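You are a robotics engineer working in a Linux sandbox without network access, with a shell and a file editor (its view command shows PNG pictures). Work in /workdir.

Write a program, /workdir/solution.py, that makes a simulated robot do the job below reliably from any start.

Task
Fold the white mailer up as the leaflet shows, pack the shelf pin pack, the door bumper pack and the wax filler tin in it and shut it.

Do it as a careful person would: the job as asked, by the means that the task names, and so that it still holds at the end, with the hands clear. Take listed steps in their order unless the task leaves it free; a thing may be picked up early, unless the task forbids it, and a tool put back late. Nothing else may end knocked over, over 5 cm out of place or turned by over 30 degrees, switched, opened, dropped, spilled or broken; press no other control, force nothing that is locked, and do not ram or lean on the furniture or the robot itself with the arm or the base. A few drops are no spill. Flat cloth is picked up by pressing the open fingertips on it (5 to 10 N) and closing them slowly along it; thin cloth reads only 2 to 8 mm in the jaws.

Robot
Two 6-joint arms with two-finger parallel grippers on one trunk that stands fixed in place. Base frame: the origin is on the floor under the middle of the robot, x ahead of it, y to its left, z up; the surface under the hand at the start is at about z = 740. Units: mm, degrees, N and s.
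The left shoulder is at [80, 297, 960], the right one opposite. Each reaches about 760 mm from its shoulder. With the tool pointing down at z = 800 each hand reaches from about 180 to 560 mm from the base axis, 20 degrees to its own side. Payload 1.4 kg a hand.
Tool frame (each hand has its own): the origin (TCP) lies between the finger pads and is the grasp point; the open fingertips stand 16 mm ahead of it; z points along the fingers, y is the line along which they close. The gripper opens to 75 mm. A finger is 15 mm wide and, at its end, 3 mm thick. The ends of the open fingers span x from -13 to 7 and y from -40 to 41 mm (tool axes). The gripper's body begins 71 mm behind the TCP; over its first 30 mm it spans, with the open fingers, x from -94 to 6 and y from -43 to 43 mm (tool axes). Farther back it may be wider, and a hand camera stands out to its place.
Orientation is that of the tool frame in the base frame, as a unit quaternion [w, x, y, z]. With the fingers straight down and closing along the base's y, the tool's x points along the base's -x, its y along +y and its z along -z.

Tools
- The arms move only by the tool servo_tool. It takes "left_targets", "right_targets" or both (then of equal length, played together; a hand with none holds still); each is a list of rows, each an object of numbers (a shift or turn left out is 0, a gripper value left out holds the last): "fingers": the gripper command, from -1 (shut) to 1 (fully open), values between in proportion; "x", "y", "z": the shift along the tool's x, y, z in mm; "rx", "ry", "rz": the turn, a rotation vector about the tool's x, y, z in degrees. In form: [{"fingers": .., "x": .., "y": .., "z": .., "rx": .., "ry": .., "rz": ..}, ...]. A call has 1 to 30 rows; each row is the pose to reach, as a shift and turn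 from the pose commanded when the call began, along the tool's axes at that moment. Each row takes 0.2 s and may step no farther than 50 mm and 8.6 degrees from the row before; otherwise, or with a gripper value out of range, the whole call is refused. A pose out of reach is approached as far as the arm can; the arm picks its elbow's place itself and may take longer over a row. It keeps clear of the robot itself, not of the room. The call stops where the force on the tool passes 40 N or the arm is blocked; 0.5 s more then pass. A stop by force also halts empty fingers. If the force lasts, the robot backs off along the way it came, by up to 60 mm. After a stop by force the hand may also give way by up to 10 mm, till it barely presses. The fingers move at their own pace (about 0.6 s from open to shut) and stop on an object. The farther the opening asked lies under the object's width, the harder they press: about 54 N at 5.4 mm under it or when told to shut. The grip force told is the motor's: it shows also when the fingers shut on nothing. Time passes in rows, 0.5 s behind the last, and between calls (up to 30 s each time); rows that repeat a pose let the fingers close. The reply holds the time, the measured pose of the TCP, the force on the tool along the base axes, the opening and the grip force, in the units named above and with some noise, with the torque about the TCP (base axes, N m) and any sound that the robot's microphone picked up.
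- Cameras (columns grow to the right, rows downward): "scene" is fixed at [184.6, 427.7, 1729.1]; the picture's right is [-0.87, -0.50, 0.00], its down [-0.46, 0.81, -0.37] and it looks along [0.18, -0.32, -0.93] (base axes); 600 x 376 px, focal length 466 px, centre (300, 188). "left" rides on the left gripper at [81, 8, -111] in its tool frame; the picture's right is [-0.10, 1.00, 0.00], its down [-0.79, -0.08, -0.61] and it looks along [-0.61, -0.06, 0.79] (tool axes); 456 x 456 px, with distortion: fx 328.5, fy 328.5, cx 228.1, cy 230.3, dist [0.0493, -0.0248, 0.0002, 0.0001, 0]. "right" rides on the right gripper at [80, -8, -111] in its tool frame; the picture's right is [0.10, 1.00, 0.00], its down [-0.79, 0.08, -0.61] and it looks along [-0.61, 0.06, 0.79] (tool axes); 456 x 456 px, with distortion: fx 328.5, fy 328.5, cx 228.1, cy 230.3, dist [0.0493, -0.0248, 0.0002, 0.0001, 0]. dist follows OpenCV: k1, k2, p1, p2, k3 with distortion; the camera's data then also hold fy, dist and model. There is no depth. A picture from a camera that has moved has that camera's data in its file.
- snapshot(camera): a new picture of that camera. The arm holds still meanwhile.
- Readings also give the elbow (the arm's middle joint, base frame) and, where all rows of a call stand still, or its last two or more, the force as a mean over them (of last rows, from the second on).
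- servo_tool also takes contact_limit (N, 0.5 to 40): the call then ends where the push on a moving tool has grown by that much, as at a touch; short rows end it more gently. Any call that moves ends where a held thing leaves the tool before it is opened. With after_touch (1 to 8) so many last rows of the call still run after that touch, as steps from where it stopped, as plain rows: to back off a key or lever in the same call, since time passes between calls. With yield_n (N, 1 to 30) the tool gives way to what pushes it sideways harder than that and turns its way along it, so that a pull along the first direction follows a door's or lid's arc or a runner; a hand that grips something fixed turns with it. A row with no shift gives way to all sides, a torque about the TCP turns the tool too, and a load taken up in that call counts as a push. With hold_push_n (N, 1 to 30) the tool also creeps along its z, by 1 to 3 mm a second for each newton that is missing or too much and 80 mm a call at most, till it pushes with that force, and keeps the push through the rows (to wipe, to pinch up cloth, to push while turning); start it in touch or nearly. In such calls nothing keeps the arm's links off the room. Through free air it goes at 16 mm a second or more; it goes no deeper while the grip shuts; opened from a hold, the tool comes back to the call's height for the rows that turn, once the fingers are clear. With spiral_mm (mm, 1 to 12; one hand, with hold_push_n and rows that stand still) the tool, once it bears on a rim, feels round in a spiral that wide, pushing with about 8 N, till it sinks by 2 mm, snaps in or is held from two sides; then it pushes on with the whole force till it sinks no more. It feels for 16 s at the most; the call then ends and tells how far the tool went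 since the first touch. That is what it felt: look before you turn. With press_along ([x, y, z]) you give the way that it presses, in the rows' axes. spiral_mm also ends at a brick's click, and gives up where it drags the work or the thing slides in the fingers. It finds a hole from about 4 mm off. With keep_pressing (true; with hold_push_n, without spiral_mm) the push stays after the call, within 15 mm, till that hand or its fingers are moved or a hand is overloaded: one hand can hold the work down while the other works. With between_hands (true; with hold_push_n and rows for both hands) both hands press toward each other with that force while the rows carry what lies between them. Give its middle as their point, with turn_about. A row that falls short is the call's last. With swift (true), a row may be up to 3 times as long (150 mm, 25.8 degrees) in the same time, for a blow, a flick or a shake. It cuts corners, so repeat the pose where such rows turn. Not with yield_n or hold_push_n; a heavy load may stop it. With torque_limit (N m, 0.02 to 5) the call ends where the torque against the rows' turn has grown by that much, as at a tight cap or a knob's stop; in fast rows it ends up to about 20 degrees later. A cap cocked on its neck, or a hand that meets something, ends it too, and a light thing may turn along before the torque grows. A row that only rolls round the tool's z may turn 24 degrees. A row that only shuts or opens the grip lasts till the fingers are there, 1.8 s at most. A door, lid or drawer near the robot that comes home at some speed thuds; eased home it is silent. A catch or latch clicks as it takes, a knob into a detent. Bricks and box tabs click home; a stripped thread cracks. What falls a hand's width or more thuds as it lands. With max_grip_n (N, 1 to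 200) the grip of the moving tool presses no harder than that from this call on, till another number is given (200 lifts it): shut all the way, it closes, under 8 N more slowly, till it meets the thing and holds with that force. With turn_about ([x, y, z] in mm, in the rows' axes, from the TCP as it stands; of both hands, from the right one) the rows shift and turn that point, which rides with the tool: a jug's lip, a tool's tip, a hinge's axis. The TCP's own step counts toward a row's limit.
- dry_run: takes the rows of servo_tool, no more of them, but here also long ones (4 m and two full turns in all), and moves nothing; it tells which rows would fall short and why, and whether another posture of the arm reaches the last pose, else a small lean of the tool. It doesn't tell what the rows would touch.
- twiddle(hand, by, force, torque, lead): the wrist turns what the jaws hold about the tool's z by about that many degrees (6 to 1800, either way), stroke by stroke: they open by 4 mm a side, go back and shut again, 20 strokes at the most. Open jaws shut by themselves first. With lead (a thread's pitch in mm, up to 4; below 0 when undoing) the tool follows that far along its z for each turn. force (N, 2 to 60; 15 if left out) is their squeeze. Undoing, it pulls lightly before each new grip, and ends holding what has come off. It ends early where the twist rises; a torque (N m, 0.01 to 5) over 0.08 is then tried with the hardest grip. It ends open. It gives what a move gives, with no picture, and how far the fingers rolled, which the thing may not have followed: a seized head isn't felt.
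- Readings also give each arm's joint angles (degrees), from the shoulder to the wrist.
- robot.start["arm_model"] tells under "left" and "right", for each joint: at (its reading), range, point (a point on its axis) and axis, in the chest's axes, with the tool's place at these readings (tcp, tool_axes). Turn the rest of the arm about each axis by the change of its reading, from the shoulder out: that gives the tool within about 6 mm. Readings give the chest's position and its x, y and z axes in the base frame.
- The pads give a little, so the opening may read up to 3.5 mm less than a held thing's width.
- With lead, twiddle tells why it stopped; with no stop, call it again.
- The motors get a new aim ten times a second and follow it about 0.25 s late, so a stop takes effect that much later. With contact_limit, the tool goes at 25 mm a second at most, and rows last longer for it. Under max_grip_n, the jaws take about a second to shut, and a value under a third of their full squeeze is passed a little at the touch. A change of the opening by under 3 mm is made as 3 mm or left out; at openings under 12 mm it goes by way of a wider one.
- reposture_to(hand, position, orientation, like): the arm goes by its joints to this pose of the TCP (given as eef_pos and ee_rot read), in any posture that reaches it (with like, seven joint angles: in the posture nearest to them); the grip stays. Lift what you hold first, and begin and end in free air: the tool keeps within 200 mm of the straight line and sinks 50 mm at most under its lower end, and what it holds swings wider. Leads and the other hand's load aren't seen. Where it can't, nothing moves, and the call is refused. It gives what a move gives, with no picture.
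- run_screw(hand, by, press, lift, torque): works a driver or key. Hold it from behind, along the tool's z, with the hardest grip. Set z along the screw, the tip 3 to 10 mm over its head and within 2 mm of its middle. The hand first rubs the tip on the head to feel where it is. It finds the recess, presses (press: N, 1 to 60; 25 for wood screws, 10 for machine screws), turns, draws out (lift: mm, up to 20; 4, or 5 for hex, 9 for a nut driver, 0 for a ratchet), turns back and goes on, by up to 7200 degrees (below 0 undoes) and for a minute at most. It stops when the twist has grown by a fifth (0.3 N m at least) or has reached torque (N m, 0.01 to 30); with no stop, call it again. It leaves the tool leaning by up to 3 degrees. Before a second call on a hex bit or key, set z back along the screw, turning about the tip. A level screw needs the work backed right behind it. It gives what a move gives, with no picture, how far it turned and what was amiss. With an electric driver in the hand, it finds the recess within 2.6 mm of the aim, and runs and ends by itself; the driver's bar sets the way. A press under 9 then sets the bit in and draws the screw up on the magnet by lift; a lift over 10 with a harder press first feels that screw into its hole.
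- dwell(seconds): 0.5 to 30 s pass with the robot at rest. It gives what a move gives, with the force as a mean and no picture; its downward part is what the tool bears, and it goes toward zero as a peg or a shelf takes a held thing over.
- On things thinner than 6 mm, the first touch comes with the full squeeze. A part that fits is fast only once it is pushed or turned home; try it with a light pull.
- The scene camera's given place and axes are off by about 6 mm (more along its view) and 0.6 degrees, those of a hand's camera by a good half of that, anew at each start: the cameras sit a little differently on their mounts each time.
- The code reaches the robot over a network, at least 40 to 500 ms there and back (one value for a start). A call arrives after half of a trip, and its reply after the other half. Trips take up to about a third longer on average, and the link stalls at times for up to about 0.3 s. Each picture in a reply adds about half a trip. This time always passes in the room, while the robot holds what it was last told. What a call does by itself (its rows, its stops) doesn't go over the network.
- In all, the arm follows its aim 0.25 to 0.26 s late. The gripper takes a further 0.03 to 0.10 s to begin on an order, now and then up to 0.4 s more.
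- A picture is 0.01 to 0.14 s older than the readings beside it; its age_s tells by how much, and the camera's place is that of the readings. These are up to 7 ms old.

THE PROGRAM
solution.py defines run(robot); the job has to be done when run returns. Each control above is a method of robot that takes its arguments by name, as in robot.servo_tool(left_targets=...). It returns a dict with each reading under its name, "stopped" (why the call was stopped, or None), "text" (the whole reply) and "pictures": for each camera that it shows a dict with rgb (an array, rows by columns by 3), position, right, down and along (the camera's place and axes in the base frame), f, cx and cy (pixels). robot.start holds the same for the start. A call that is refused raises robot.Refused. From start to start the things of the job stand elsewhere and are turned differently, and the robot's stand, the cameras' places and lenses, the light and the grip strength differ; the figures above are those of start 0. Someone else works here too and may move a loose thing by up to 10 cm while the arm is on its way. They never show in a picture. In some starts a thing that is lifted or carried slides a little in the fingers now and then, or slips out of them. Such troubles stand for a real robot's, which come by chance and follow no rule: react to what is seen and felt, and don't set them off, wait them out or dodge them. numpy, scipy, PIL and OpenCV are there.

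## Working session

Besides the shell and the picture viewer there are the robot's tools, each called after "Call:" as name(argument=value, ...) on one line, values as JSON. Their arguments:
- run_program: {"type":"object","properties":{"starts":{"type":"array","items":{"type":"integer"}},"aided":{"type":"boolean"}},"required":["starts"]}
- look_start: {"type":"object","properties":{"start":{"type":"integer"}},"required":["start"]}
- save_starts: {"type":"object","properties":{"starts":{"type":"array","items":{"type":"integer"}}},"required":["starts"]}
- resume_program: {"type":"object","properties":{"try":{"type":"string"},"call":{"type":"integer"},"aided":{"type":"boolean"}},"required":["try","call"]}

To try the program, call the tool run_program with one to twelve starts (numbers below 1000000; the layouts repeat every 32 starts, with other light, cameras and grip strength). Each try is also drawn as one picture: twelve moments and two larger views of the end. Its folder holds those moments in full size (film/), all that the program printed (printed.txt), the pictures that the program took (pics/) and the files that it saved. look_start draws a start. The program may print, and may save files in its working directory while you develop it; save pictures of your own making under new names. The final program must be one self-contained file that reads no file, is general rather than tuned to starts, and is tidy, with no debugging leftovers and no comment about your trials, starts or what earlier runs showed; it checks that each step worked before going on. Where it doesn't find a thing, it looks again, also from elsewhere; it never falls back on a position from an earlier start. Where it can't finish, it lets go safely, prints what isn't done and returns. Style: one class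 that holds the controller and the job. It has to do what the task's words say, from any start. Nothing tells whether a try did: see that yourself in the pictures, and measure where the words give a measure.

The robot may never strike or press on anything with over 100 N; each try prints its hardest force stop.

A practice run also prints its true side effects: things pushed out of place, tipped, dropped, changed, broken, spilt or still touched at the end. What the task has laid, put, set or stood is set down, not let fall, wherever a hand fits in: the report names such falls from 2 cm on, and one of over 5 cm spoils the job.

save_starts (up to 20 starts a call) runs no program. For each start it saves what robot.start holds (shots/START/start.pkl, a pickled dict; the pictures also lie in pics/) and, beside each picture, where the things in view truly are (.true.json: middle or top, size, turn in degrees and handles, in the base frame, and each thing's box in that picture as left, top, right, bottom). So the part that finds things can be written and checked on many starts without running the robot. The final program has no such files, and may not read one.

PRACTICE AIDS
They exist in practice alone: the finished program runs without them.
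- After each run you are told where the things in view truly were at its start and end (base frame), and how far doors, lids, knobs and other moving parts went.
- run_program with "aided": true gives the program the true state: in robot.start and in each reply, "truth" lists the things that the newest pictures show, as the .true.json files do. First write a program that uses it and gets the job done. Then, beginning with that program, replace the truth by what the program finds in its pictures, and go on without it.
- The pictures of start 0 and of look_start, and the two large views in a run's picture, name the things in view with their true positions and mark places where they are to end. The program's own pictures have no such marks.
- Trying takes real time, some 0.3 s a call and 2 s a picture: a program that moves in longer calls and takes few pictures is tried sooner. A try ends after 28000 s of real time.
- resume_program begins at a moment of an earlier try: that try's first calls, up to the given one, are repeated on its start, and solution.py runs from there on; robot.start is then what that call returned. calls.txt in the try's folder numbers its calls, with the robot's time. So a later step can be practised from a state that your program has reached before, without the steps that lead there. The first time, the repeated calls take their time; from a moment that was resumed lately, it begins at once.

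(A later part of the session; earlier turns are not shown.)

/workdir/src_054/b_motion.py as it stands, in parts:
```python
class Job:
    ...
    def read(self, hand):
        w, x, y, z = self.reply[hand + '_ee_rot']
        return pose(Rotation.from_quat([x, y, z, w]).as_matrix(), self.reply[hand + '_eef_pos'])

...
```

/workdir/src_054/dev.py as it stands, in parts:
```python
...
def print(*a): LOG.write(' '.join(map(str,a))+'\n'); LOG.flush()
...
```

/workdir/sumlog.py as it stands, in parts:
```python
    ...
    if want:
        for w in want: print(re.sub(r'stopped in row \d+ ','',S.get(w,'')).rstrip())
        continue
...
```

```bash
cd /workdir && for s in 107 125 102; do echo "#$s"; awk '/== lid/,0' runs/054_start$s/log.txt | sed 's/np.float64//g; s/\([0-9]\.[0-9]\)[0-9]*/\1/g; s/stopped in row//' | cut -c1-150 | head -32; done
```

```text
#107
== lid [547] t=908
[552] (14, (52.3), (-20.7), 11) l [2 25 209] e[2 6 7] F[1 3 2] g38.9/0 back:91 lid:9 tuck:52
[553] (18, 140, 36) l [3 39 182] e[3 16 34] F[-3 -2 13] g27.1/1 back:90 lid:4 tuck:89
[554] (36, 124, 36) l [4 16 175] e[4 21 42] F[-6 -1 15] g35.3/0 lid:12 tuck:93
[557] (62, 115, 36) l [2 -40 95] e[2 -9 -2] F[2 2 2] g41.2/0 B(405,23,-98,0) lid:70 tuck:54
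[558] (74, 112, 36) l [-2 -48 68] e[-2 -12 -10] F[-1 0 2] g41.2/1 lid:80
[560] closed in l [-2 -36 75] e[-7 -12 -13] F[-1 -2 2] g41.2/0 B(415,21,-98,0) lid:77
[561] released l [0 -44 86] e[-6 -7 -6] F[-1 -2 1] g56.4/0 B(419,20,-98,0) ri:101 lid:75
[562] down l [0 -48 71] e[-6 -8 -6] F[0 0 2] g56.4/0 lid:84
[564] pressed l [-34 -80 38] e[-39 -40 -39] F[0 1 0] g56.4/0 B(421,21,-99,0) lid:77 tuck:58
[568] look step_lid 0.7 lid=90(+46~6) tuck=89(+35~2) lw=92(+3~2)  B(444,2,-93,0) lid:44 tuck:54
[571] look step_lid 0.6 e[ 3.3 -0.8  0.3] lid=90(+46~6) tuck=89(+35~2) lw=92(+3~2) 
[574] look step_lid 0.5 e[3.4 0.4 0.2] lid=90(+46~6) tuck=89(+35~2) lw=92(+3~2) 
[577] look step_lid 0.6 e[ 4.7  1.3 -0. ] lid=90(+46~6) tuck=89(+35~2) lw=92(+3~2) 
[580] look step_lid 0.5 lid=90(+46~6) tuck=89(+35~2) lw=92(+3~2) 
  [580] TROUBLE the lid flap is not to be seen @ measure:783 step_lid:1723
[583] then l [-45 -63 166] e[2 -3 -4] F[1 2 1] g56.4/0
[583] then r [410 -155 204] e[3 2 4] F[0 0 -1] g1.0/0
[590] look recover 0.9 front=86(+0~2)? back=93(+0~2)? lid=42(+0~2)? tuck=89(+0~20)? rw=87(-2~20) lw=92(+3~20) 
[592] look recover 0.9 tuck=89(+35~20) rw=87(-2~20) lw=92(+3~20) 
[595] look recover 0.8 e[ 3.5 -2.9  0.3] tuck=56(+2~2) rw=56(+0~2)? lw=92(+3~20) 
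[598] look recover 0.8 e[ 2.8 -0.4  0.1] lw=88(-1~2) 
[607] look pin 0.6 e[ 1.5  3.5 -0.1] rw=60(-30~2) 
[612] pinned r [81 -35 63] e[1 -1 -6] F[0 3 8] g0.3/0 rw:94
[618] (14, (63.6), (-15.0), 11) l [2 -46 153] e[2 -4 -3] F[-1 -1 1] g40.9/0 lid:48 tuck:58
[619] (18, 140, 36) l [-2 -35 107] e[-2 -23 -15] F[0 -5 1] g26.4/2 B(453,-1,-98,0) lid:67 rw:100 tuck:73
[620] (36, 124, 36) l [-2 -33 111] e[-2 -17 -11] F[0 -4 0] g36.6/1 lid:65 tuck:64
[623] (62, 115, 36) l [-6 -45 83] e[-6 -12 -12] F[0 2 0] g39.6/0 B(459,-1,-99,0) lid:76 rw:89 tuck:58
[624] (74, 112, 36) l [-6 -48 62] e[-6 -11 -13] F[-1 0 4] g39.6/0 front:90 lid:85
[626] closed in l [2 -39 78] e[-9 -14 -18] F[-1 -1 -1] g39.6/0 B(469,-5,-97,0) lid:79
[627] released l [5 -42 90] e[-7 -4 -10] F[-1 -2 1] g57.8/0 lid:74 tuck:54
[628] down l [6 -46 75] e[-6 -5 -10] F[0 0 2] g57.8/0 lid:85
#125
== lid [1066] t=1828
[1071] (14, (51.5), (-21.1), 11) l [4 23 208] e[4 4 6] F[2 2 1] g38.9/0 back:91 lid:9 tuck:56
[1072] (18, 140, 36) l [4 42 185] e[4 20 37] F[-4 0 14] g27.1/2 back:90 lid:2 tuck:92
[1073] (36, 124, 36) l [6 20 178] e[6 25 45] F[-5 -1 15] g35.6/0 lid:11 tuck:96
[1076] (62, 115, 36) l [4 -35 103] e[4 -4 6] F[2 1 2] g38.9/1 B(410,17,-98,0) lid:67 tuck:61
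[1077] (74, 112, 36) l [-6 -50 63] e[-6 -14 -14] F[0 0 2] g41.9/0 lid:79
[1079] closed in l [-1 -36 74] e[-7 -13 -15] F[-2 -1 1] g41.9/0 B(425,13,-99,0) lid:73
[1080] released l [-2 -46 85] e[-7 -9 -9] F[-1 -2 0] g58.7/0 B(430,12,-99,0) lid:71 tuck:63
[1081] down l [-2 -50 70] e[-8 -10 -9] F[0 -1 2] g58.7/0 lid:78
[1083] pressed l [-31 -81 36] e[-37 -41 -42] F[0 -1 2] g58.7/0 tuck:67
  [1087] TROUBLE the mailer is not to be seen @ study:763 study:1856 look:745 measure:776 step_lid:1723
[1090] then l [5 -38 151] e[-1 2 2] F[0 0 -1] g58.7/0 B(443,2,-99,0) lid:38 tuck:60
[1090] then r [439 -85 201] e[0 0 1] F[0 0 -1] g0.0/46
[1097] look recover 0.8 e[ 4.8  1.6 -0.9] front=86(+0~2)? back=97(+0~2)? lid=90(+0~20)? tuck=88(+0~20)? rw=88(+0~20)? lt=80(-6~0) lw=90(+0~20) 
[1099] look recover 0.8 e[ 4.9  0.4 -0.9] lid=90(+0~2)? tuck=87(+0~2)? rw=88(+0~20)? lt=80(-6~0) lw=90(+0~20) 
[1102] look recover 0.6 lid=90(+51~2) tuck=87(+27~2) rw=88(+0~20)? lt=80(-6~0) lw=90(+0~20) 
[1105] look recover 0.6 e[2.6 2.9 0. ] back=97(+6~2) lid=90(+44~2) tuck=86(+26~2) rw=88(-2~20) lt=80(-6~0) lw=90(+0~20)  lid:46
[1117] look step_lid 0.7 back=94(+4~2) lid=91(+44~2) tuck=88(+27~2) rw=88(-2~20) lt=80(-6~0) lw=90(+0~20)  B(515,-8,-93,0)
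[1121] look step_lid 0.4 e[-31.4   0.3  -0.2] lid=91(+10~2) tuck=88(+27~2) rw=88(-2~20) lt=80(-6~0) lw=90(+0~20)  B(547,-10,-94,0) lid:80
[1122] down l [1 -60 62] e[1 -4 2] F[0 -1 2] g57.8/0 B(557,-11,-92,0) front:91 lid:85
[1124] pressed l [-30 -100 5] e[-30 -44 -54] F[0 -1 2] g57.8/0 lid:77 tuck:67
[1128] look step_lid 0.6 e[ -0.  -19.7   0.5] back=94(+4~2) lid=90(+46~6) tuck=88(+28~2) rw=88(+0~20)? lt=80(-6~0) lw=90(+0~20)  B(575,-21,-92,0) lid:
[1131] look step_lid 0.4 e[ -1.1 -26.4   2.2] back=94(+4~2) lid=90(+48~6) tuck=88(+28~2) rw=88(-2~20) lt=80(-6~0) li=100(+6~0) lw=90(+0~20)  B(587,-16
[1134] look step_lid 0.4 e[  1.  -23.9   0.1] back=94(+4~2) lid=90(+48~6) tuck=88(+29~2) rw=88(-2~20) lt=80(-6~0) lw=90(+0~20) 
[1137] look step_lid 0.4 e[  3.5 -12.5   1. ] back=93(+3~2) lid=90(+48~6) tuck=88(+28~2) rw=88(-2~20) lt=80(-6~0) li=100(+6~0) lw=90(+0~20) 
[1140] look step_lid 0.6 lid=90(+48~6) tuck=88(+28~2) rw=37(-53~2) lt=80(-6~0) li=100(+6~0) lw=90(+0~20) 
  [1140] TROUBLE the lid flap is not to be seen @ measure:783 step_lid:1723
[1143] then l [-18 -70 163] e[1 -3 -5] F[2 5 0] g57.8/0
[1143] then r [423 -266 198] e[1 0 -2] F[0 0 1] g0.0/45
[1150] look recover 0.9 front=92(+0~20)? back=92(+0~2)? lid=90(+0~20)? tuck=88(+0~20)? rw=37(+0~20)? lw=90(+0~20)? 
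[1152] look recover 0.8 front=92(+0~20)? lid=98(+0~2)? tuck=80(+0~2)? rw=37(+0~20)? lw=90(+0~20)? 
[1155] look recover 0.7 e[1.1 2.7 0. ] front=89(-2~2) lid=98(+56~2) tuck=84(+23~2) rw=77(-13~2) lt=80(-6~0) li=100(+6~0) lw=90(+0~20) 
#102
== lid [565] t=913
[570] (14, 54, (-19.9), 11) l [3 27 209] e[3 5 8] F[1 3 2] g37.2/0 back:91 lid:9 tuck:53
[571] (18, 140, 36) l [4 27 163] e[4 2 14] F[-1 -2 6] g25.6/2 lid:13 tuck:121
[572] (36, 124, 36) l [5 -1 145] e[5 2 11] F[0 2 5] g36.0/3 lid:29 tuck:114
[575] (62, 115, 36) l [4 -36 103] e[4 -7 4] F[0 0 4] g40.4/1 lid:61 tuck:101
[576] (74, 112, 36) l [3 -41 77] e[3 -6 -2] F[0 1 2] g40.0/0 B(380,29,-95,0) front:90 lid:76
[578] closed in l [-5 -39 76] e[-6 -12 -10] F[0 0 -2] g40.0/0 B(380,31,-95,0)
[579] released l [-8 -48 82] e[-8 -9 -8] F[-1 -1 0] g58.4/0 lid:78
[580] down l [-7 -50 70] e[-7 -7 -5] F[0 0 4] g58.4/0 front:90 lid:88 tuck:91
[582] pressed l [-8 -52 64] e[-9 -9 -12] F[1 0 13] g58.0/0 lid:91 tuck:88
[586] look step_lid 0.7 e[ 4.2 -2.4  0.3] lid=79(-13~2) 
  [587] TROUBLE the lid does not stay shut @ step_lid:1726
[590] then l [-361 -139 202] e[0 4 2] F[0 0 0] g58.4/0
[590] then r [438 -76 203] e[1 2 3] F[0 1 0] g0.0/42
[593] look recover 0.8 e[13.2 -0.  -0.1] front=78(-12~2) back=103(+0~2)? lid=94(+0~2)? tuck=91(+0~20)? rw=88(+0~20)? lw=91(+1~20) 
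[595] look recover 0.7 e[13.2 -1.9 -0.2] front=78(-12~2) tuck=91(+0~20)? rw=88(+0~20)? lw=91(+1~20) 
[598] look recover 0.8 e[16.4 -2.6  0.2] front=78(-12~2) back=103(+12~2) tuck=91(+0~20)? rw=40(-49~2) lw=91(+1~20) 
[601] look recover 0.7 e[16.9 -1.9  0. ] front=78(-11~2) back=103(+12~2) tuck=91(+2~20) rw=40(-49~2) lw=78(-11~2) 
[604] look recover 0.7 e[16.6 -2.1  0.3] front=76(-14~2) back=104(+13~2) lid=98(+7~2) tuck=91(+2~20) rw=40(-49~2) lw=78(-11~2) 
[607] look recover 0.6 e[14.9  0.2  0. ] front=76(-14~2) back=104(+13~2) lid=98(+7~2) tuck=83(-6~2) rw=40(-49~2) lw=78(-11~2) 
  [614] !!  17 (left hand): the force on the tool passed its limit  
  [614] TROUBLE  17 (left hand): the force on the tool passed its limit at 40 N (the readings are from after the @ travel:571 approach:792 step_lid:17
[617] then l [4 -63 59] e[0 0 0] F[1 1 -1] g58.0/0
[617] then r [442 -79 203] e[0 0 0] F[0 0 0] g0.0/42
[624] look recover 0.8 e[14.   0.1 -0.1] front=77(+0~2)? back=103(+0~2)? lid=93(+0~2)? tuck=83(+0~20)? rw=40(+0~20)? lt=80(+3~0) lw=78(-11~20) 
[626] look recover 0.8 e[13.8 -0.3 -0.1] front=77(-12~2) tuck=83(+0~20)? rw=40(+0~20)? lt=80(+3~0) lw=78(-11~20) 
[629] look recover 0.8 e[17.  -2.1  0.1] front=77(-12~2) back=103(+12~2) tuck=83(-5~20) rw=47(-42~2) lt=80(+3~0) lw=78(-11~20) 
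[632] look recover 0.7 e[15.4 -1.6 -0. ] front=77(-12~2) back=102(+12~2) tuck=83(-5~20) rw=47(-42~2) lt=80(+3~0) lw=79(-11~2) 
[635] look recover 0.6 e[17.  -1.2  0.4] front=77(-12~2) back=103(+13~2) tuck=83(-5~20) rw=47(-42~2) lt=80(+3~0) lw=79(-11~2) 
[638] look recover 0.6 e[15.3  0.8  0.2] front=77(-12~2) back=103(+13~2) tuck=84(-4~2) rw=47(-42~2) lt=80(+3~0) lw=79(-11~2) 
[647] look step_lid 0.7 e[17.4  0.1 -0.4] front=76(-13~2) back=103(+13~2) tuck=84(-4~2) rw=47(-42~2) lt=80(+3~0) lw=79(-11~2) 
[648] down l [14 -49 57] e[14 15 17] F[2 2 2] g58.4/1
```

```bash
cd /workdir && for s in 99 101 105 110 113 118 122 123; do echo "#$s"; awk '/== lid/,0' runs/054_start$s/log.txt | sed 's/np.float64//g; s/\([0-9]\.[0-9]\)[0-9]*/\1/g; s/stopped in row//' | grep -v '!!' | cut -c1-130 | sed -n '2,11p'; done
```

```text
#99
[552] (14, (51.1), (-21.3), 11) l [3 23 208] e[3 5 6] F[1 4 1] g38.0/0 back:91 lid:9 tuck:53
[554] (18, 140, 36) l [3 24 160] e[3 3 13] F[0 0 6] g27.0/2 lid:12 tuck:124
[555] (36, 124, 36) l [3 0 142] e[3 6 9] F[0 2 4] g35.8/1 B(378,35,-95,0) lid:26
[558] (62, 115, 36) l [2 -35 97] e[2 -4 0] F[0 1 3] g40.5/2 lid:61 tuck:113
[559] (74, 112, 36) l [3 -42 71] e[3 -6 -6] F[1 0 2] g40.8/3 lid:78 tuck:109
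[561] closed in l [-4 -37 75] e[-5 -10 -11] F[-1 -2 2] g40.2/1 B(388,39,-96,0) tuck:102
[562] released l [-8 -45 81] e[-10 -5 -9] F[0 -2 0] g58.5/0
[563] down l [-8 -48 69] e[-9 -5 -6] F[0 0 3] g58.2/0 lid:88 tuck:92
[565] pressed l [-11 -49 62] e[-12 -6 -13] F[1 0 13] g58.2/0 lid:91 tuck:88
[569] look step_lid 0.7 e[ 3.9 -2.3  0. ] lid=83(-9~2) lt=80(-3~0) li=100(+4~0) 
#101
[591] (14, (50.8), (-21.4), 11) l [4 31 210] e[4 7 6] F[0 4 1] g38.2/0 back:91 lid:8 tuck:49
[592] (18, 140, 36) l [5 31 161] e[5 5 13] F[-2 -3 5] g25.4/1 tuck:132
[593] (36, 124, 36) l [5 7 145] e[5 9 10] F[0 2 4] g35.3/1 lid:23 tuck:127
[596] (62, 115, 36) l [5 -26 106] e[5 2 7] F[1 2 3] g39.1/3 lid:54 tuck:122
[597] (74, 112, 36) l [5 -38 79] e[5 -4 -1] F[-1 0 4] g40.1/3 B(383,26,-95,0) lid:73 tuck:116
[599] closed in l [-3 -36 79] e[2 -8 -4] F[0 -2 -1] g40.0/2 B(386,31,-96,0) tuck:113
[600] released l [-6 -38 88] e[-2 3 -1] F[0 0 1] g58.5/0 B(388,31,-96,0) lid:71 tuck:103
[601] down l [-6 -43 70] e[-2 2 -4] F[0 0 3] g58.3/0 lid:88 tuck:91
[603] pressed l [-9 -42 65] e[-4 2 -9] F[-1 -2 15] g58.3/0 lid:91 tuck:88
[607] look step_lid 0.8 e[ 1.5 -2.3  0.2] lid=82(-9~2) ri=100(+3~0) 
#105
[618] (14, (50.0), (-21.8), 11) l [2 26 207] e[2 5 4] F[1 3 2] g38.3/0 back:91 lid:10 tuck:51
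[620] (18, 140, 36) l [1 27 157] e[1 3 9] F[0 3 7] g25.7/2 lid:12 tuck:135
[621] (36, 124, 36) l [2 5 144] e[2 9 10] F[-1 3 3] g35.6/2 lid:23 tuck:127
[624] (62, 115, 36) l [3 -29 103] e[3 1 5] F[1 3 1] g39.3/3 lid:55 tuck:121
[625] (74, 112, 36) l [0 -41 75] e[0 -5 -3] F[0 1 3] g40.3/3 B(389,35,-96,0) lid:74 tuck:114
[627] closed in l [-2 -38 77] e[-4 -12 -9] F[1 -1 -1] g39.9/1 B(394,36,-96,0) tuck:110
[628] released l [-4 -40 86] e[-6 0 -4] F[0 -2 1] g59.1/0 lid:71 tuck:103
[629] down l [-4 -44 71] e[-6 -2 -4] F[0 1 3] g59.1/0 lid:87 tuck:93
[631] pressed l [-8 -44 64] e[-9 -2 -11] F[0 -2 13] g58.7/0 lid:91 tuck:88
[635] look step_lid 0.7 lid=85(-6~2) 
#110
[724] (14, 54, (-19.9), 11) l [3 27 209] e[3 7 8] F[0 3 2] g40.0/0 back:91 lid:8 tuck:51
[725] (18, 140, 36) l [3 29 160] e[3 6 12] F[-1 -1 5] g25.2/2 tuck:132
[726] (36, 124, 36) l [5 4 145] e[5 9 11] F[-1 4 4] g35.2/2 lid:23 tuck:125
[729] (62, 115, 36) l [5 -32 103] e[5 -1 6] F[1 2 1] g40.8/3 lid:55 tuck:115
[730] (74, 112, 36) l [4 -43 75] e[4 -7 -3] F[0 -1 4] g40.8/3 lid:74 tuck:108
[732] closed in l [-2 -35 74] e[0 -9 -7] F[1 -2 3] g40.4/1 B(382,34,-95,0) lid:76 tuck:103
[733] released l [-8 -43 82] e[-6 -4 -5] F[-1 -1 2] g57.6/0 tuck:101
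[734] down l [-8 -46 67] e[-5 -4 -4] F[0 0 4] g57.6/0 lid:90 tuck:90
[736] pressed l [-9 -48 62] e[-7 -5 -9] F[-1 -1 14] g57.6/0 lid:91 tuck:88
[740] look step_lid 0.8 e[ 1.1 -2.   0. ] lid=84(-7~2) rw=86(-3~2) 
#113
[627] (14, (50.8), (-21.4), 11) l [4 23 208] e[4 6 7] F[0 4 2] g38.1/0 back:91 lid:9 tuck:53
[629] (18, 140, 36) l [3 25 159] e[3 5 11] F[-1 -3 6] g25.5/2 lid:12 tuck:131
[630] (36, 124, 36) l [4 4 145] e[4 10 13] F[0 2 5] g35.5/2 lid:24 tuck:124
[633] (62, 115, 36) l [4 -33 102] e[4 -1 6] F[2 1 2] g40.3/2 li:100 lid:58 tuck:115
[634] (74, 112, 36) l [3 -43 73] e[3 -6 -3] F[0 0 3] g40.0/2 lid:77 tuck:108
[636] closed in l [-3 -38 71] e[-5 -9 -10] F[-2 -1 2] g40.0/2 B(383,37,-96,0) lid:79 tuck:99
[637] released l [-7 -46 77] e[-9 -4 -7] F[1 0 0] g58.1/0
[638] down l [-7 -47 64] e[-9 -2 -5] F[0 0 3] g58.1/0 lid:91 tuck:88
[640] pressed l [-9 -47 62] e[-11 -2 -7] F[-1 -3 15] g57.7/0
[644] look step_lid 0.7 e[ 1.2 -2.8  0.4] lid=84(-7~2) 
#118
[558] (14, 54, (-19.9), 11) l [3 26 204] e[3 7 3] F[0 4 1] g37.0/0 back:91 lid:10 tuck:49
[560] (18, 140, 36) l [4 28 155] e[4 5 7] F[0 -2 4] g26.3/2 tuck:137
[561] (36, 124, 36) l [3 7 142] e[3 13 9] F[1 4 2] g34.4/4 lid:22 tuck:132
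[564] (62, 115, 36) l [3 -28 105] e[3 3 7] F[1 2 2] g39.5/2 B(368,31,-91,0) lid:52 tuck:125
[565] (74, 112, 36) l [-2 -42 75] e[-2 -6 -3] F[1 1 2] g40.0/2 B(366,35,-91,0) lid:74 tuck:116
[567] closed in l [-4 -38 74] e[-9 -10 -11] F[1 -2 -1] g39.8/1 B(372,36,-92,0) tuck:114
[568] released l [-4 -36 85] e[-9 4 -4] F[-2 -1 2] g56.3/1 B(375,36,-92,0) lid:70 tuck:103
[569] down l [-3 -41 70] e[-8 2 -4] F[-1 1 4] g56.3/0 lid:86 tuck:93
[571] pressed l [-5 -41 62] e[-10 2 -12] F[0 0 13] g56.3/0 lid:91 tuck:88
[575] look step_lid 0.7 e[ 2.  -0.6  0.3] lid=84(-7~2) 
#122
[560] (14, (47.4), (-22.9), 11) l [2 25 210] e[2 4 6] F[1 4 1] g37.2/0 lid:8 tuck:49
[562] (18, 140, 36) l [2 23 162] e[2 -1 14] F[0 1 8] g26.6/1 lid:13 tuck:120
[563] (36, 124, 36) l [3 -1 143] e[3 3 9] F[0 3 4] g34.2/2 lid:27
[566] (62, 115, 36) l [2 -34 99] e[2 -4 1] F[2 2 2] g39.1/2 lid:59 tuck:113
[567] (74, 112, 36) l [-1 -41 72] e[-1 -6 -7] F[0 0 2] g39.9/2 B(395,38,-95,0) lid:77 tuck:106
[569] closed in l [-4 -34 75] e[-9 -10 -14] F[-1 -3 1] g39.5/0 B(403,39,-96,0) tuck:100
[570] released l [-6 -47 83] e[-12 -9 -11] F[-2 -3 0] g57.8/0
[571] down l [-5 -45 72] e[-10 -4 -6] F[1 -1 2] g57.8/0 lid:85 tuck:94
[573] pressed l [-7 -49 62] e[-12 -8 -16] F[1 0 11] g57.8/0 lid:91 tuck:89
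[577] look step_lid 0.8 e[ 1.8 -3.1  0.3] lid=82(-9~2) lw=93(+3~2)  B(399,41,-97,0)
#123
[549] (14, (51.9), (-20.9), 11) l [2 22 209] e[2 6 8] F[0 2 1] g39.0/0 lid:10 tuck:52
[550] (18, 140, 36) l [3 22 158] e[3 2 11] F[-2 -3 4] g25.8/2 lid:14 tuck:132
[551] (36, 124, 36) l [4 -1 144] e[4 6 12] F[2 4 4] g36.0/3 lid:27 tuck:123
[554] (62, 115, 36) l [3 -36 100] e[3 -5 4] F[2 2 1] g38.4/3 lid:62 tuck:114
[555] (74, 112, 36) l [0 -45 72] e[0 -8 -4] F[0 0 4] g41.4/0 lid:80 tuck:100
[557] closed in l [-1 -38 73] e[-3 -13 -10] F[0 -3 2] g41.4/1 B(382,35,-94,0) tuck:98
[558] released l [-5 -46 80] e[-7 -8 -7] F[-1 -2 0] g56.4/0
[559] down l [-4 -48 67] e[-7 -7 -5] F[-1 0 3] g56.4/0 lid:91 tuck:88
[561] pressed l [-6 -50 64] e[-9 -9 -8] F[0 -1 16] g56.4/0
[565] look step_lid 0.7 lid=93(+1~2) rw=76(-13~2) 
```

```bash
cd /workdir && F='s/np.float64//g; s/\([0-9]\.[0-9]\)[0-9]*/\1/g; s/stopped in row//'; awk '/== wings/,0' runs/054_start117/log.txt | sed "$F" | cut -c1-200 | head -12; grep -n -m2 "robot's body" runs/054_start117/calls.txt | cut -c1-400; echo; awk '/== clear/,/== turn/' runs/054_start125/log.txt | sed "$F" | cut -c1-130 | head -42; echo; awk '/== front /,/== carry/' runs/054_start110/log.txt | sed "$F" | cut -c1-150 | head -12
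```

```text
== wings [540] t=865
[543] look take_wall 0.6 back=86(-3~2)  B(375,121,-95,0) rfe:90
[545] gripped r [94 -16 40] e[4 -2 -5] F[0 0 3] g8.9/39 B(374,117,-94,0)
[551] look step_wings 0.6 e[ 4.9  2.8 -0.9]  B(369,-11,-80,0) rt:78
[554] look pin 0.6 e[2.9 1.3 0. ] 
  [559] TROUBLE left hand out of reach, approached as far as the arm can: row 3 (row 3: the arm would meet the robot's body; s @ press:518 pin:1598 step_wings:1631
[562] then l [-79 -39 65] e[0 0 0] F[-1 1 4] g0.0/0
[562] then r [151 -45 101] e[5 0 -1] F[-1 1 -1] g29.8/0
[573] look recover 0.7 e[0.1 2.1 0.3] front=90(+0~20)? back=86(+0~20)? lid=0(+0~20)?  B(367,-9,-80,0)
[575] look recover 0.7 e[-0.2  2.1  0.3] front=90(+0~20)? back=86(+0~20)? lid=0(+0~20)? 
[578] look recover 0.5 e[-0.   2.8 -0.4] front=90(+0~20) back=86(+0~20)? lid=0(+1~20) 
[581] look recover 0.5 e[ 7.9 -0.4 -0.9] front=90(+0~20) back=86(-3~20) lid=0(+1~20) 

== clear [35] t=52
[35] fetch shelf pin pack to ((539.0), (-80.0)) by [] 
[37] sight shel [682. -36.  10.] e[-1.  3.  1.]
[39] hooked r [135 381 15] e[-5 -3 1] F[-4 3 4] g0.0/0
[40] drawn r [257 288 13] e[2 -2 -1] F[-3 2 3] g0.0/0
[45] sight shel [537. -86.   8.] e[-2.  3. -1.]
[45] fetch door bumper pack to ((349.0), (-70.0)) by [] 
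[47] sight door [491.  47.  54.] e[-0.  2.  1.]
[49] hooked r [169 164 7] e[-1 -4 -6] F[1 0 5] g0.0/0
[50] drawn r [370 106 -2] e[24 -8 -15] F[-3 1 1] g0.0/0
[55] sight door [439. -34. 118.] e[-2.  2.  2.]
[55] fetch door bumper pack to ((369.0), (-80.0)) by [(208, 24)] 
[57] sight door [441. -32. 116.] e[-0.  4.  0.]
[62] gripped r [281 175 17] e[-6 11 12] F[0 0 4] g0.0/16
[66] sight door [433. -21. 120.] e[-2.  1.  0.]
[66] fetch door bumper pack to ((369.0), (-80.0)) by [(210, 24)] 
[68] sight door [434. -19. 120.] e[-1.  3.  0.]
[73] gripped r [272 152 16] e[-9 1 11] F[1 0 5] g0.0/33
[77] sight door [433. -17. 120.] e[-2.  2.  2.]
[77] fetch door bumper pack to ((369.0), (-80.0)) by [(210, 24)] 
[79] sight door [435. -16. 118.] e[-0.  3.  0.]
[84] gripped r [272 161 17] e[-6 11 12] F[1 0 5] g0.0/29
[88] sight door [425.  -6. 130.] e[-2.  1.  2.]
[88] fetch door bumper pack to ((369.0), (-80.0)) by [(220, 24)] 
[90] sight door [427.  -3. 128.] e[-0.  4.  0.]
[95] gripped r [263 140 16] e[-8 4 11] F[2 0 4] g0.0/9
[99] sight door [415.   5. 138.] e[-0. -0.  0.]
[99] fetch door bumper pack to ((369.0), (-80.0)) by [(228, 24)] 
[101] sight door [415.   8. 138.] e[-0.  3.  0.]
[106] gripped r [259 124 16] e[-9 5 11] F[2 -1 6] g0.0/45
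[110] sight door [418.   3. 140.] e[-0.  1. -1.]
[110] fetch door bumper pack to ((369.0), (-80.0)) by [(230, 24)] 
[112] sight door [418.   6. 140.] e[-0.  4. -1.]
[117] gripped r [256 120 16] e[-12 -3 11] F[0 1 4] g0.0/1
[121] sight door [424.  -2. 138.] e[-1. -0.  0.]
[121] fetch door bumper pack to ((369.0), (-80.0)) by [(228, 24)] 
[123] sight door [425.   1. 138.] e[-0.  3.  0.]
[128] gripped r [258 142 17] e[-10 11 12] F[1 0 4] g0.0/43
[132] sight door [416.   4. 148.] e[-0. -0.  0.]
[132] fetch door bumper pack to ((369.0), (-80.0)) by [(238, 24)] 
[134] sight door [417.   7. 148.] e[1. 3. 0.]
[139] gripped r [257 119 16] e[-10 -1 11] F[0 0 4] g0.0/20

== front [106] t=174
[109] look pinch_up 0.9 
[116] pinched l [-34 -92 0] e[1 -1 -1] F[0 -2 15] g66.8/11
  [117] !!  11 (left hand): the force on the tool passed its limit  
  [117] TROUBLE  11 (left hand): the force on the tool passed its limit at 40 N (the readings are from after the @ pinch_up:1109 crease:1124 stand_up:
[120] then l [-34 -89 15] e[0 0 0] F[0 0 1] g62.0/0 B(411,161,-6,0) front:5
[120] then r [-90 -571 200] e[0 0 0] F[1 0 0] g0.0/0
[127] look recover 1.0 front=0(+0~20)? 
[129] look recover 1.0 front=0(+0~20)? 
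[132] look recover 0.9 front=6(+1~2) 
[141] look pinch_up 0.9 front=5(+0~2) 
[148] pinched l [-32 -94 0] e[3 -3 -1] F[1 -2 14] g62.8/13
```

```bash
cd /workdir && F='s/np.float64//g; s/\([0-9]\.[0-9]\)[0-9]*/\1/g; s/stopped in row//'; awk '/== right_side/,/== pack/' runs/054_start125/log.txt | sed "$F" | cut -c1-130 | awk 'NR<26 || NR>72' | head -64; echo; awk '/== back_ears/,/== left_side/' runs/054_start110/log.txt | sed "$F" | cut -c1-130 | head -22
```

```text
== right_side [702] t=1219
[706] look lift_side 0.7 e[2.5 1.1 0.2] ri=28(+1~2) lt=80(-10~0) li=100(+10~0)  back:86
[708] gripped r [193 -4 18] e[-2 -4 -3] F[1 0 1] g2.3/31 B(420,205,-93,0) rt:2 ri:31
[709] lifted (89, 24) r [116 -2 103] e[16 -2 -6] F[7 -2 0] g2.3/32 ro:68 ri:24
[717] look roll_side 0.6 e[ 0.7  2.8 -0.1] ro=42(+0~6)? ri=28(-0~6) lt=80(-11~0) li=100(+10~0)  B(389,131,-86,1) ro:35 ri:28 lid:-
[720] rolled r [93 25 42] e[12 1 15] F[2 -2 14] g53.5/29 ro:70 rt:11 ri:67
[722] shut r [119 24 25] e[29 0 7] F[3 0 17] g51.8/46 rfe:89 ro:46 rt:9 ri:96 rbe:82
[726] 6 r [120 24 27] e[0 -4 -1] F[2 -4 9] g50.5/40 ro:48 rt:6
[727] jaws r [121 24 27] e[0 -5 -1] F[2 -5 8] g50.5/13
[729] jaws r [121 24 27] e[0 -4 -1] F[3 -4 9] g50.5/12 B(391,130,-86,1)
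[731] jaws r [121 24 27] e[0 -4 -1] F[3 -4 8] g50.5/12
[733] jaws r [121 24 27] e[0 -4 -1] F[3 -5 8] g50.5/12
[735] jaws r [121 24 27] e[1 -4 -1] F[2 -4 9] g50.5/12
[736] 13 r [121 24 26] e[1 -5 -2] F[2 -4 13] g50.8/13
[737] 18 r [122 24 24] e[1 -5 -3] F[0 -5 19] g51.2/15
[738] 22 r [122 24 22] e[1 -4 -4] F[1 -8 23] g51.8/18 ro:46
[739] 25 r [123 25 18] e[3 -3 -6] F[2 -8 24] g54.1/17 ro:43 ri:102
[740] 28 r [128 25 5] e[7 -3 -13] F[2 -6 24] g61.1/12 ro:33 rt:9 ri:114 rbe:78
[741] 31 r [130 23 -1] e[9 -5 -6] F[3 -7 29] g61.4/13
[742] 34 r [128 25 -1] e[8 -3 0] F[5 -8 31] g61.4/13
[744] shut r [125 28 7] e[5 0 8] F[5 -5 19] g60.7/43
[748] 6 r [126 29 11] e[-1 0 0] F[0 0 6] g58.7/43 rfe:87 rt:11 ri:111 back:84
[749] jaws r [126 29 11] e[-1 -1 0] F[0 0 5] g59.7/7
[751] jaws r [126 29 11] e[0 -1 0] F[1 0 6] g59.7/8
[753] jaws r [127 28 11] e[0 -1 0] F[0 0 4] g59.7/8
[828] then r [127 29 9] e[0 -1 8] F[3 -3 17] g57.8/18
[839] look recover 0.8 front=91(+2~2) back=86(+0~2)? ro=50(+0~20)? rt=30(+0~20)? ri=75(+0~20)? rfe=92(+0~20)? rbe=90(+0~20)? lt=80
[841] look recover 0.8 ro=50(+0~20)? rt=30(+0~20)? ri=75(+0~20)? rfe=92(+0~20)? rbe=90(+0~20)? lt=80(-10~0) 
[844] look recover 0.7 ro=50(+12~20) rt=30(+29~20) ri=75(+7~20) rfe=89(+2~2) rbe=81(+1~2) lt=80(-10~0) 
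[847] look recover 0.6 ro=50(+12~20) rt=30(+29~20) ri=75(+7~20) rfe=90(+3~2) 
[850] look recover 0.8 e[ 3.1  2.9 -0.4] ro=32(-6~2) rt=30(+29~20) ri=75(+7~20) 
[853] look recover 0.8 ro=32(-6~2) rt=30(+29~20) ri=75(+7~20) lt=80(-10~0) 
[856] look recover 0.7 ro=32(-6~2) rt=30(+29~20) ri=75(+7~20) lt=80(-10~0) 
[865] look take_wall 0.7 ro=32(-6~2) rt=30(+0~20)? ri=75(+7~20) lt=80(-10~0) li=100(+10~0) 
[867] gripped l [-90 -25 36] e[0 -11 -10] F[0 -1 1] g8.9/40
[870] look lift_side 0.8 e[ 1.   3.1 -0.2] ro=34(-4~2) rt=30(+29~20) ri=30(-38~2) lt=80(-9~0) li=100(+9~0) 
[874] look roll_side 0.7 e[ 0.4  2.8 -0.6] rt=44(+43~2) ri=30(-38~2) rbe=84(+3~2) lt=80(-9~0) li=100(+9~0)  B(379,119,-90,0)
[876] rolled r [73 19 28] e[-8 -5 1] F[0 -1 3] g49.2/9 rfe:89 ro:87 ri:130 rbe:89 back:88
[878] shut r [90 19 16] e[0 -5 -2] F[-3 0 5] g8.2/45 ro:90 rt:57 ri:122
[882] 6 r [88 20 14] e[-3 -9 -3] F[2 -5 8] g15.5/0 rt:52
[883] jaws r [90 20 13] e[0 -9 -4] F[0 -3 8] g10.2/3 rt:58 ri:120
  [884] !!  6 (right hand): the held thing left the tool; the comma 
[885] 13 r [91 20 12] e[0 -8 -4] F[1 -7 16] g9.9/1 rt:64 ri:116
  [886] !!  click, click
[886] 18 r [92 21 9] e[1 -8 -5] F[1 -7 22] g9.6/0 rt:81 ri:99
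== pack [895] t=1550

== back_ears [262] t=460
[266] look pinch_up 0.9 
[273] pinched l [119 97 1] e[4 1 0] F[3 1 13] g55.6/13 B(375,206,-92,0)
[274] tilted l [108 97 21] e[1 1 -2] F[3 2 15] g52.0/10 rbe:49
[280] look pinch_up 0.9 rbe=24(-0~2)  B(374,209,-92,0) rbe:24
[284] look pinch_up 0.9 rbe=24(+0~2) 
[290] pinched l [118 96 3] e[5 1 0] F[0 2 12] g41.6/0 B(374,207,-92,0) rbe:0
[291] tilted l [93 92 2] e[-3 -4 -21] F[3 3 10] g0.0/0 rbe:6
[297] look pinch_up 0.9 rbe=8(-1~2)  B(374,212,-93,0) rbe:8
[301] look pinch_up 0.9 rbe=8(-0~2) 
[308] pinched l [118 96 1] e[3 0 0] F[1 0 13] g54.8/14
[309] tilted l [107 96 21] e[0 1 -2] F[2 1 16] g51.6/11 rbe:58
[315] look pinch_up 0.9 rbe=30(-0~2)  B(373,214,-94,0) rbe:30
[319] look pinch_up 0.8 rbe=30(+0~2) 
[325] pinched l [116 96 3] e[5 1 0] F[1 4 15] g43.2/0 rbe:0
[326] tilted l [91 94 1] e[-5 -2 -22] F[4 2 9] g0.0/29 B(371,213,-95,0) rbe:9
[332] look pinch_up 0.9 rbe=9(-1~2)  B(372,220,-96,0)
[336] look pinch_up 0.9 rbe=10(-0~2) 
[343] pinched l [117 98 1] e[2 2 0] F[3 2 14] g54.8/15 rbe:10
[344] tilted l [106 98 21] e[-1 3 -2] F[3 2 15] g51.2/11 rbe:60
[350] look pinch_up 0.9 rbe=31(+0~2)  B(370,222,-96,0) rbe:31
  [350] TROUBLE the right back ear flap takes no crease @ crease:1125 stand_up:1146 step_back_ears:1385
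```

```bash
cd /workdir && cat > /tmp/pst.py <<'E'
import glob,re,sys
for d in sorted(glob.glob('runs/05[4]*/log.txt')):
    L=open(d).read().split('\n'); o=[]; step=''
    for i,l in enumerate(L):
        if l.startswith('=='): step=l.split()[1]
        if '] pinched' in l:
            m=re.search(r'\[(-?\d+) (-?\d+) (-?\d+)\] e\[(-?\d+) (-?\d+) (-?\d+)\].*g([\d.]+)/(\d+)',l); x,y,z,ex,ey,ez,g,f=map(float,m.groups())
            nxt=next((k for k in L[i+1:i+6] if 'look pinch_up' in k),''); r=re.search(r' (front|ri|li|rbe|lbe)=(-?\d+)',nxt)
            if step=='front': c,e=-y-g/2-61.5,-ey
            elif step=='crease_sides': c,e=abs(x)-g/2-165,ex*(1 if x>0 else -1)
            else: c,e=abs(x)-g/2-90,ex*(1 if x>0 else -1)
            o.append(f'{r[1][:2] if r else "?"}({c:+.0f},z{z:.0f},g{g:.0f}/{f:.0f}){r[2] if r else "?"}')
    print(d[14:17],*o)
E
python3 /tmp/pst.py; grep -h -A1 "lifted" runs/054*/log.txt | grep lifted | cut -c1-100; grep -h "look roll_side" runs/054*/log.txt | sed 's/lt=[^ ]*//; s/li=100[^ ]*//' | cut -c1-120
```

```text
101 fr(-2,z2,g68/13)10 fr(+1,z2,g64/10)30 fr(-3,z4,g61/8)53 ri(-4,z3,g69/14)24 li(-3,z0,g69/12)27 rb(+1,z3,g56/12)24 rb(-0,z5,g52/9)51 lb(-3,z1,g60/13)22 lb(-1,z3,g56/10)51
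102 fr(+4,z-1,g61/10)24 fr(-0,z2,g59/9)48 ri(+2,z0,g64/12)24 li(+1,z-1,g65/11)26 rb(+3,z0,g54/9)24 rb(+2,z3,g53/11)50 lb(+2,z-1,g56/14)24 lb(-2,z1,g55/9)51
105 fr(-1,z1,g66/10)3 fr(-1,z1,g66/14)5 fr(+0,z1,g65/14)26 fr(-1,z4,g61/7)51 ri(+3,z2,g61/8)24 li(-1,z2,g65/10)28 rb(+0,z2,g55/12)24 rb(+1,z5,g52/9)50 lb(-0,z2,g58/12)24 lb(+1,z5,g53/13)50
107 fr(-2,z-2,g64/14)23 fr(-0,z1,g59/14)48 ri(+1,z-1,g64/13)24 li(-0,z-2,g67/14)26 rb(-0,z-1,g56/13)24 rb(-2,z1,g54/8)50 lb(-0,z-3,g59/14)23 lb(+0,z0,g56/8)50
110 ?(-3,z0,g67/11)? fr(+1,z0,g63/13)27 fr(-1,z3,g58/7)51 ri(+1,z1,g64/11)24 li(+3,z1,g64/10)27 rb(+1,z1,g56/13)24 rb(+7,z3,g42/0)8 rb(+1,z1,g55/14)30 rb(+4,z3,g43/0)9 rb(-0,z1,g55/15)31 rb(+0,z3,g50/9)60 lb(-2,z0,g60/11)23 lb(+1,z3,g52/10)50
113 fr(-2,z0,g66/15)3 fr(-3,z0,g66/14)3 fr(+2,z0,g62/10)25 fr(+1,z3,g59/11)49 ri(+1,z1,g64/10)24 li(-5,z1,g69/11)28 rb(-2,z1,g59/10)2 rb(+0,z1,g56/11)26 rb(+0,z4,g52/8)51 lb(-3,z1,g60/10)1 lb(+2,z1,g57/11)26 lb(+1,z4,g52/8)53
117 fr(-1,z-1,g67/10)4 fr(-2,z-1,g67/12)8 fr(+2,z-1,g61/12)28 fr(-0,z2,g57/10)51 ri(+4,z0,g62/8)24 li(+2,z-1,g65/10)26 rb(+1,z-1,g56/10)24 rb(+1,z2,g52/8)50 lb(-3,z-2,g60/10)2 lb(-0,z-2,g57/10)26 lb(-1,z1,g55/9)51
118 fr(+1,z0,g62/8)24 fr(+1,z4,g59/10)49 ri(+3,z3,g62/8)24 li(+1,z1,g66/12)27 rb(+4,z3,g52/7)24 rb(+1,z6,g52/13)51 lb(+1,z2,g57/10)24 lb(-4,z4,g58/10)51
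122 fr(-1,z-2,g64/14)23 fr(-3,z0,g65/7)47 ri(+3,z-1,g62/7)24 li(+1,z-3,g64/13)26 rb(+4,z-1,g53/7)24 rb(+2,z1,g51/11)50 lb(+1,z-3,g56/13)23 lb(+0,z-1,g54/12)49
123 fr(+1,z0,g62/10)24 fr(-0,z4,g60/9)48 ri(+1,z1,g64/12)24 li(+3,z1,g64/9)27 rb(+1,z1,g56/10)24 rb(+1,z3,g53/10)50 lb(-1,z-1,g58/10)20 lb(-2,z2,g58/8)47
125 fr(+2,z1,g61/8)24 fr(+1,z3,g59/11)49 ri(+1,z1,g64/10)24 li(+2,z-1,g64/12)26 rb(+1,z1,g56/10)24 rb(-1,z4,g55/7)50 lb(-2,z-1,g59/10)22 lb(-0,z2,g54/7)49
99/ fr(+0,z-2,g62/9)23 fr(-1,z1,g61/6)48 ri(+1,z-1,g62/7)24 li(+2,z1,g64/10)26 rb(+0,z-1,g55/11)24 rb(+1,z2,g54/8)42 lb(+2,z-1,g56/14)24 lb(+1,z2,g54/6)51
[371] lifted (104, 24) l [-97 -4 106] e[-7 -4 -2] F[-2 -2 -1] g2.3/30 B(418,200,-91,1) back:89 lo:78
[404] lifted (96, 30) r [111 -2 107] e[16 -2 -2] F[8 -3 0] g2.3/29 B(425,203,-93,0) ro:66 rt:3
[351] lifted (104, 24) l [-97 -3 106] e[-6 -3 -2] F[-1 -3 -1] g2.4/29 B(415,203,-89,1) lo:77 li:26
[383] lifted (89, 24) r [117 -4 102] e[17 -4 -7] F[6 -3 -1] g2.4/28 ro:65 ri:26 rw:-2
[374] lifted (104, 24) l [-98 -2 107] e[-8 -2 -1] F[-3 -2 1] g2.3/31 lo:73 lt:3 li:30 back:87
[407] lifted (96, 24) r [111 -3 105] e[15 -3 -4] F[7 -4 -1] g2.3/31 ro:71 ri:26
[323] lifted (104, 24) l [-96 -3 105] e[-6 -3 -3] F[-2 -3 -2] g2.3/32 B(411,170,-89,1) lo:80 back:89
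[362] lifted (104, 30) r [102 -4 105] e[12 -4 -3] F[6 -2 0] g2.3/32 B(416,172,-91,0) ri:32 rt:5 ro:7
[488] lifted (104, 24) l [-97 -1 106] e[-7 -1 -2] F[-2 -2 -1] g2.4/29 B(410,202,-90,1) lo:78 li:25
[520] lifted (96, 30) r [111 -3 104] e[15 -3 -5] F[6 -2 0] g2.4/29 B(417,204,-92,0) ro:68 ri:28
[407] lifted (104, 24) l [-98 -2 107] e[-8 -2 -1] F[-3 -4 0] g2.2/29 B(412,171,-90,1) lo:78 li:26 ba
[441] lifted (96, 24) r [110 -4 104] e[14 -4 -4] F[6 -4 -1] g2.2/30 B(416,173,-92,0) ro:69 ri:28
[402] lifted (104, 24) l [-97 -2 107] e[-6 -2 -1] F[-2 -2 -2] g2.3/30 B(409,210,-90,1) lo:77 li:25 b
[433] lifted (89, 30) r [116 -4 104] e[16 -4 -5] F[6 -3 0] g2.3/30 B(416,213,-92,0) ro:68 ri:23
[335] lifted (104, 24) l [-96 -3 104] e[-5 -3 -4] F[-2 -4 -2] g2.2/30 B(412,206,-90,1) back:88 lo:80
[371] lifted (89, 24) r [118 -4 104] e[18 -4 -5] F[6 -3 0] g2.2/30 ro:66 ri:25
[336] lifted (104, 24) l [-95 -3 104] e[-5 -3 -3] F[-2 -2 -3] g2.3/28 B(409,205,-89,1) ro:1 lo:78 li
[371] lifted (89, 24) r [118 -4 103] e[18 -4 -6] F[6 -4 0] g2.3/27 ro:66 ri:25
[326] lifted (104, 24) l [-97 -1 103] e[-6 -1 -5] F[-2 -3 -2] g2.4/33 B(414,210,-89,0) lo:81 lt:1 li
[358] lifted (89, 24) r [116 -3 103] e[16 -3 -6] F[8 -5 0] g2.4/33 ro:67 ri:25
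[675] lifted (104, 24) l [-96 -7 105] e[-5 -7 -3] F[-1 -1 -1] g2.3/30 B(413,203,-90,2) lo:80 back:87
[709] lifted (89, 24) r [116 -2 103] e[16 -2 -6] F[7 -2 0] g2.3/32 ro:68 ri:24
[329] lifted (104, 24) l [-97 -2 106] e[-7 -2 -2] F[-3 -3 -1] g2.2/30 back:88 lo:78 li:24
[362] lifted (89, 30) r [116 -3 105] e[16 -3 -4] F[7 -5 0] g2.5/31 B(417,208,-90,0) ri:24 ro:68
[377] look roll_side 0.71 rbe=92(+3~2) lo=42(+0~6)? li=26(-2~6)  B(420,201,-92,0) back:88 lo:42 li:28
[412] look roll_side 0.75 e[-2.5  0.1  0.4] ro=34(+0~2)? ri=29(+0~6)  B(385,119,-90,0) ro:35 rt:1
[357] look roll_side 0.73 lo=42(+0~6)? li=26(-1~6)  B(417,204,-91,0) lo:41
[391] look roll_side 0.82 ro=33(+0~2)? ri=28(+0~6)  B(389,132,-88,0) lid:-3 ro:34
[380] look roll_side 0.70 lo=42(+0~6)? li=33(+4~6)  B(409,172,-91,0) lo:38 lt:1 back:86
[415] look roll_side 0.66 ro=42(+0~6)? ri=29(-0~6)  B(404,120,-90,0) ro:37 ri:29
[329] look roll_side 0.73 lo=42(+0~6)? li=26(-1~6)  B(414,172,-91,0) lo:42 back:87 li:28
[370] look roll_side 0.70 ro=34(+0~2)? ri=28(+1~6)  B(387,126,-90,1) ri:27 rt:1 ro:36
[494] look roll_side 0.60 rfe=94(+3~2) lo=42(+0~6)? li=26(-2~6)  B(413,203,-91,0) lo:42 li:28
[528] look roll_side 0.56 ro=34(+0~2)? ri=27(+0~6)? rbe=92(+4~2)  B(381,120,-90,0) ro:36
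[413] look roll_side 0.67 e[ 5.  -2.3 -0.1] rbe=93(+3~2) lo=40(+0~2)? li=27(-1~6)  B(414,173,-91,0) lo:41 li:28 back:87 
[449] look roll_side 0.58 ro=37(+0~2)? ri=28(+0~6)  B(385,122,-91,0) ro:36
[408] look roll_side 0.62 rbe=93(+4~2) lo=42(+0~6)? li=26(-1~6)  B(412,212,-92,0) lo:41 lt:1 li:27 back:87
[441] look roll_side 0.55 ro=34(+0~2)? ri=27(+0~6)? rbe=93(+5~2)  B(381,126,-91,0) ro:36 ri:28
[341] look roll_side 0.67 lo=42(+0~2)? li=27(-1~6)  B(414,207,-91,1) back:87 lo:42 li:28
[379] look roll_side 0.81 e[-3.4  0.   0.5] back=83(-5~2) lid=0(+6~0) ro=37(+0~2)? ri=30(+1~6)  B(384,126,-88,0) ro:35 r
[342] look roll_side 0.66 lo=42(+0~6)? li=26(-1~6)  B(412,207,-91,0) lo:42 li:27
[379] look roll_side 0.75 ro=34(+0~2)? ri=27(+0~6)  B(403,123,-91,0) ro:34 ri:27
[332] look roll_side 0.62 e[ 3.5  0.2 -0.8] lo=42(-2~6) li=26(-2~6)  B(416,212,-90,0) lo:44 li:28 rbe:90
[366] look roll_side 0.79 e[-0.3  2.1 -0.7] lid=0(+4~0) ro=34(+0~2)? ri=28(+0~6)  B(389,140,-86,0) lid:-4 ro:35 ri:28
[681] look roll_side 0.61 e[ 3.7  0.7 -0.6] rbe=93(+3~2) lo=42(+0~6)? li=27(-1~6)  B(415,204,-91,0) lo:43 back:85 li:28
[717] look roll_side 0.68 e[ 0.7  2.8 -0.1] ro=42(+0~6)? ri=28(-0~6)    B(389,131,-86,1) ro:35 ri:28 lid:-3
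[874] look roll_side 0.78 e[ 0.4  2.8 -0.6] rt=44(+43~2) ri=30(-38~2) rbe=84(+3~2)    B(379,119,-90,0)
[335] look roll_side 0.75 lo=42(+0~6)? li=26(-1~6)  back:86 lo:42 li:27
[370] look roll_side 0.78 ro=35(+0~2)? ri=29(+1~6)    B(388,127,-90,0) ri:28 ro:35
```

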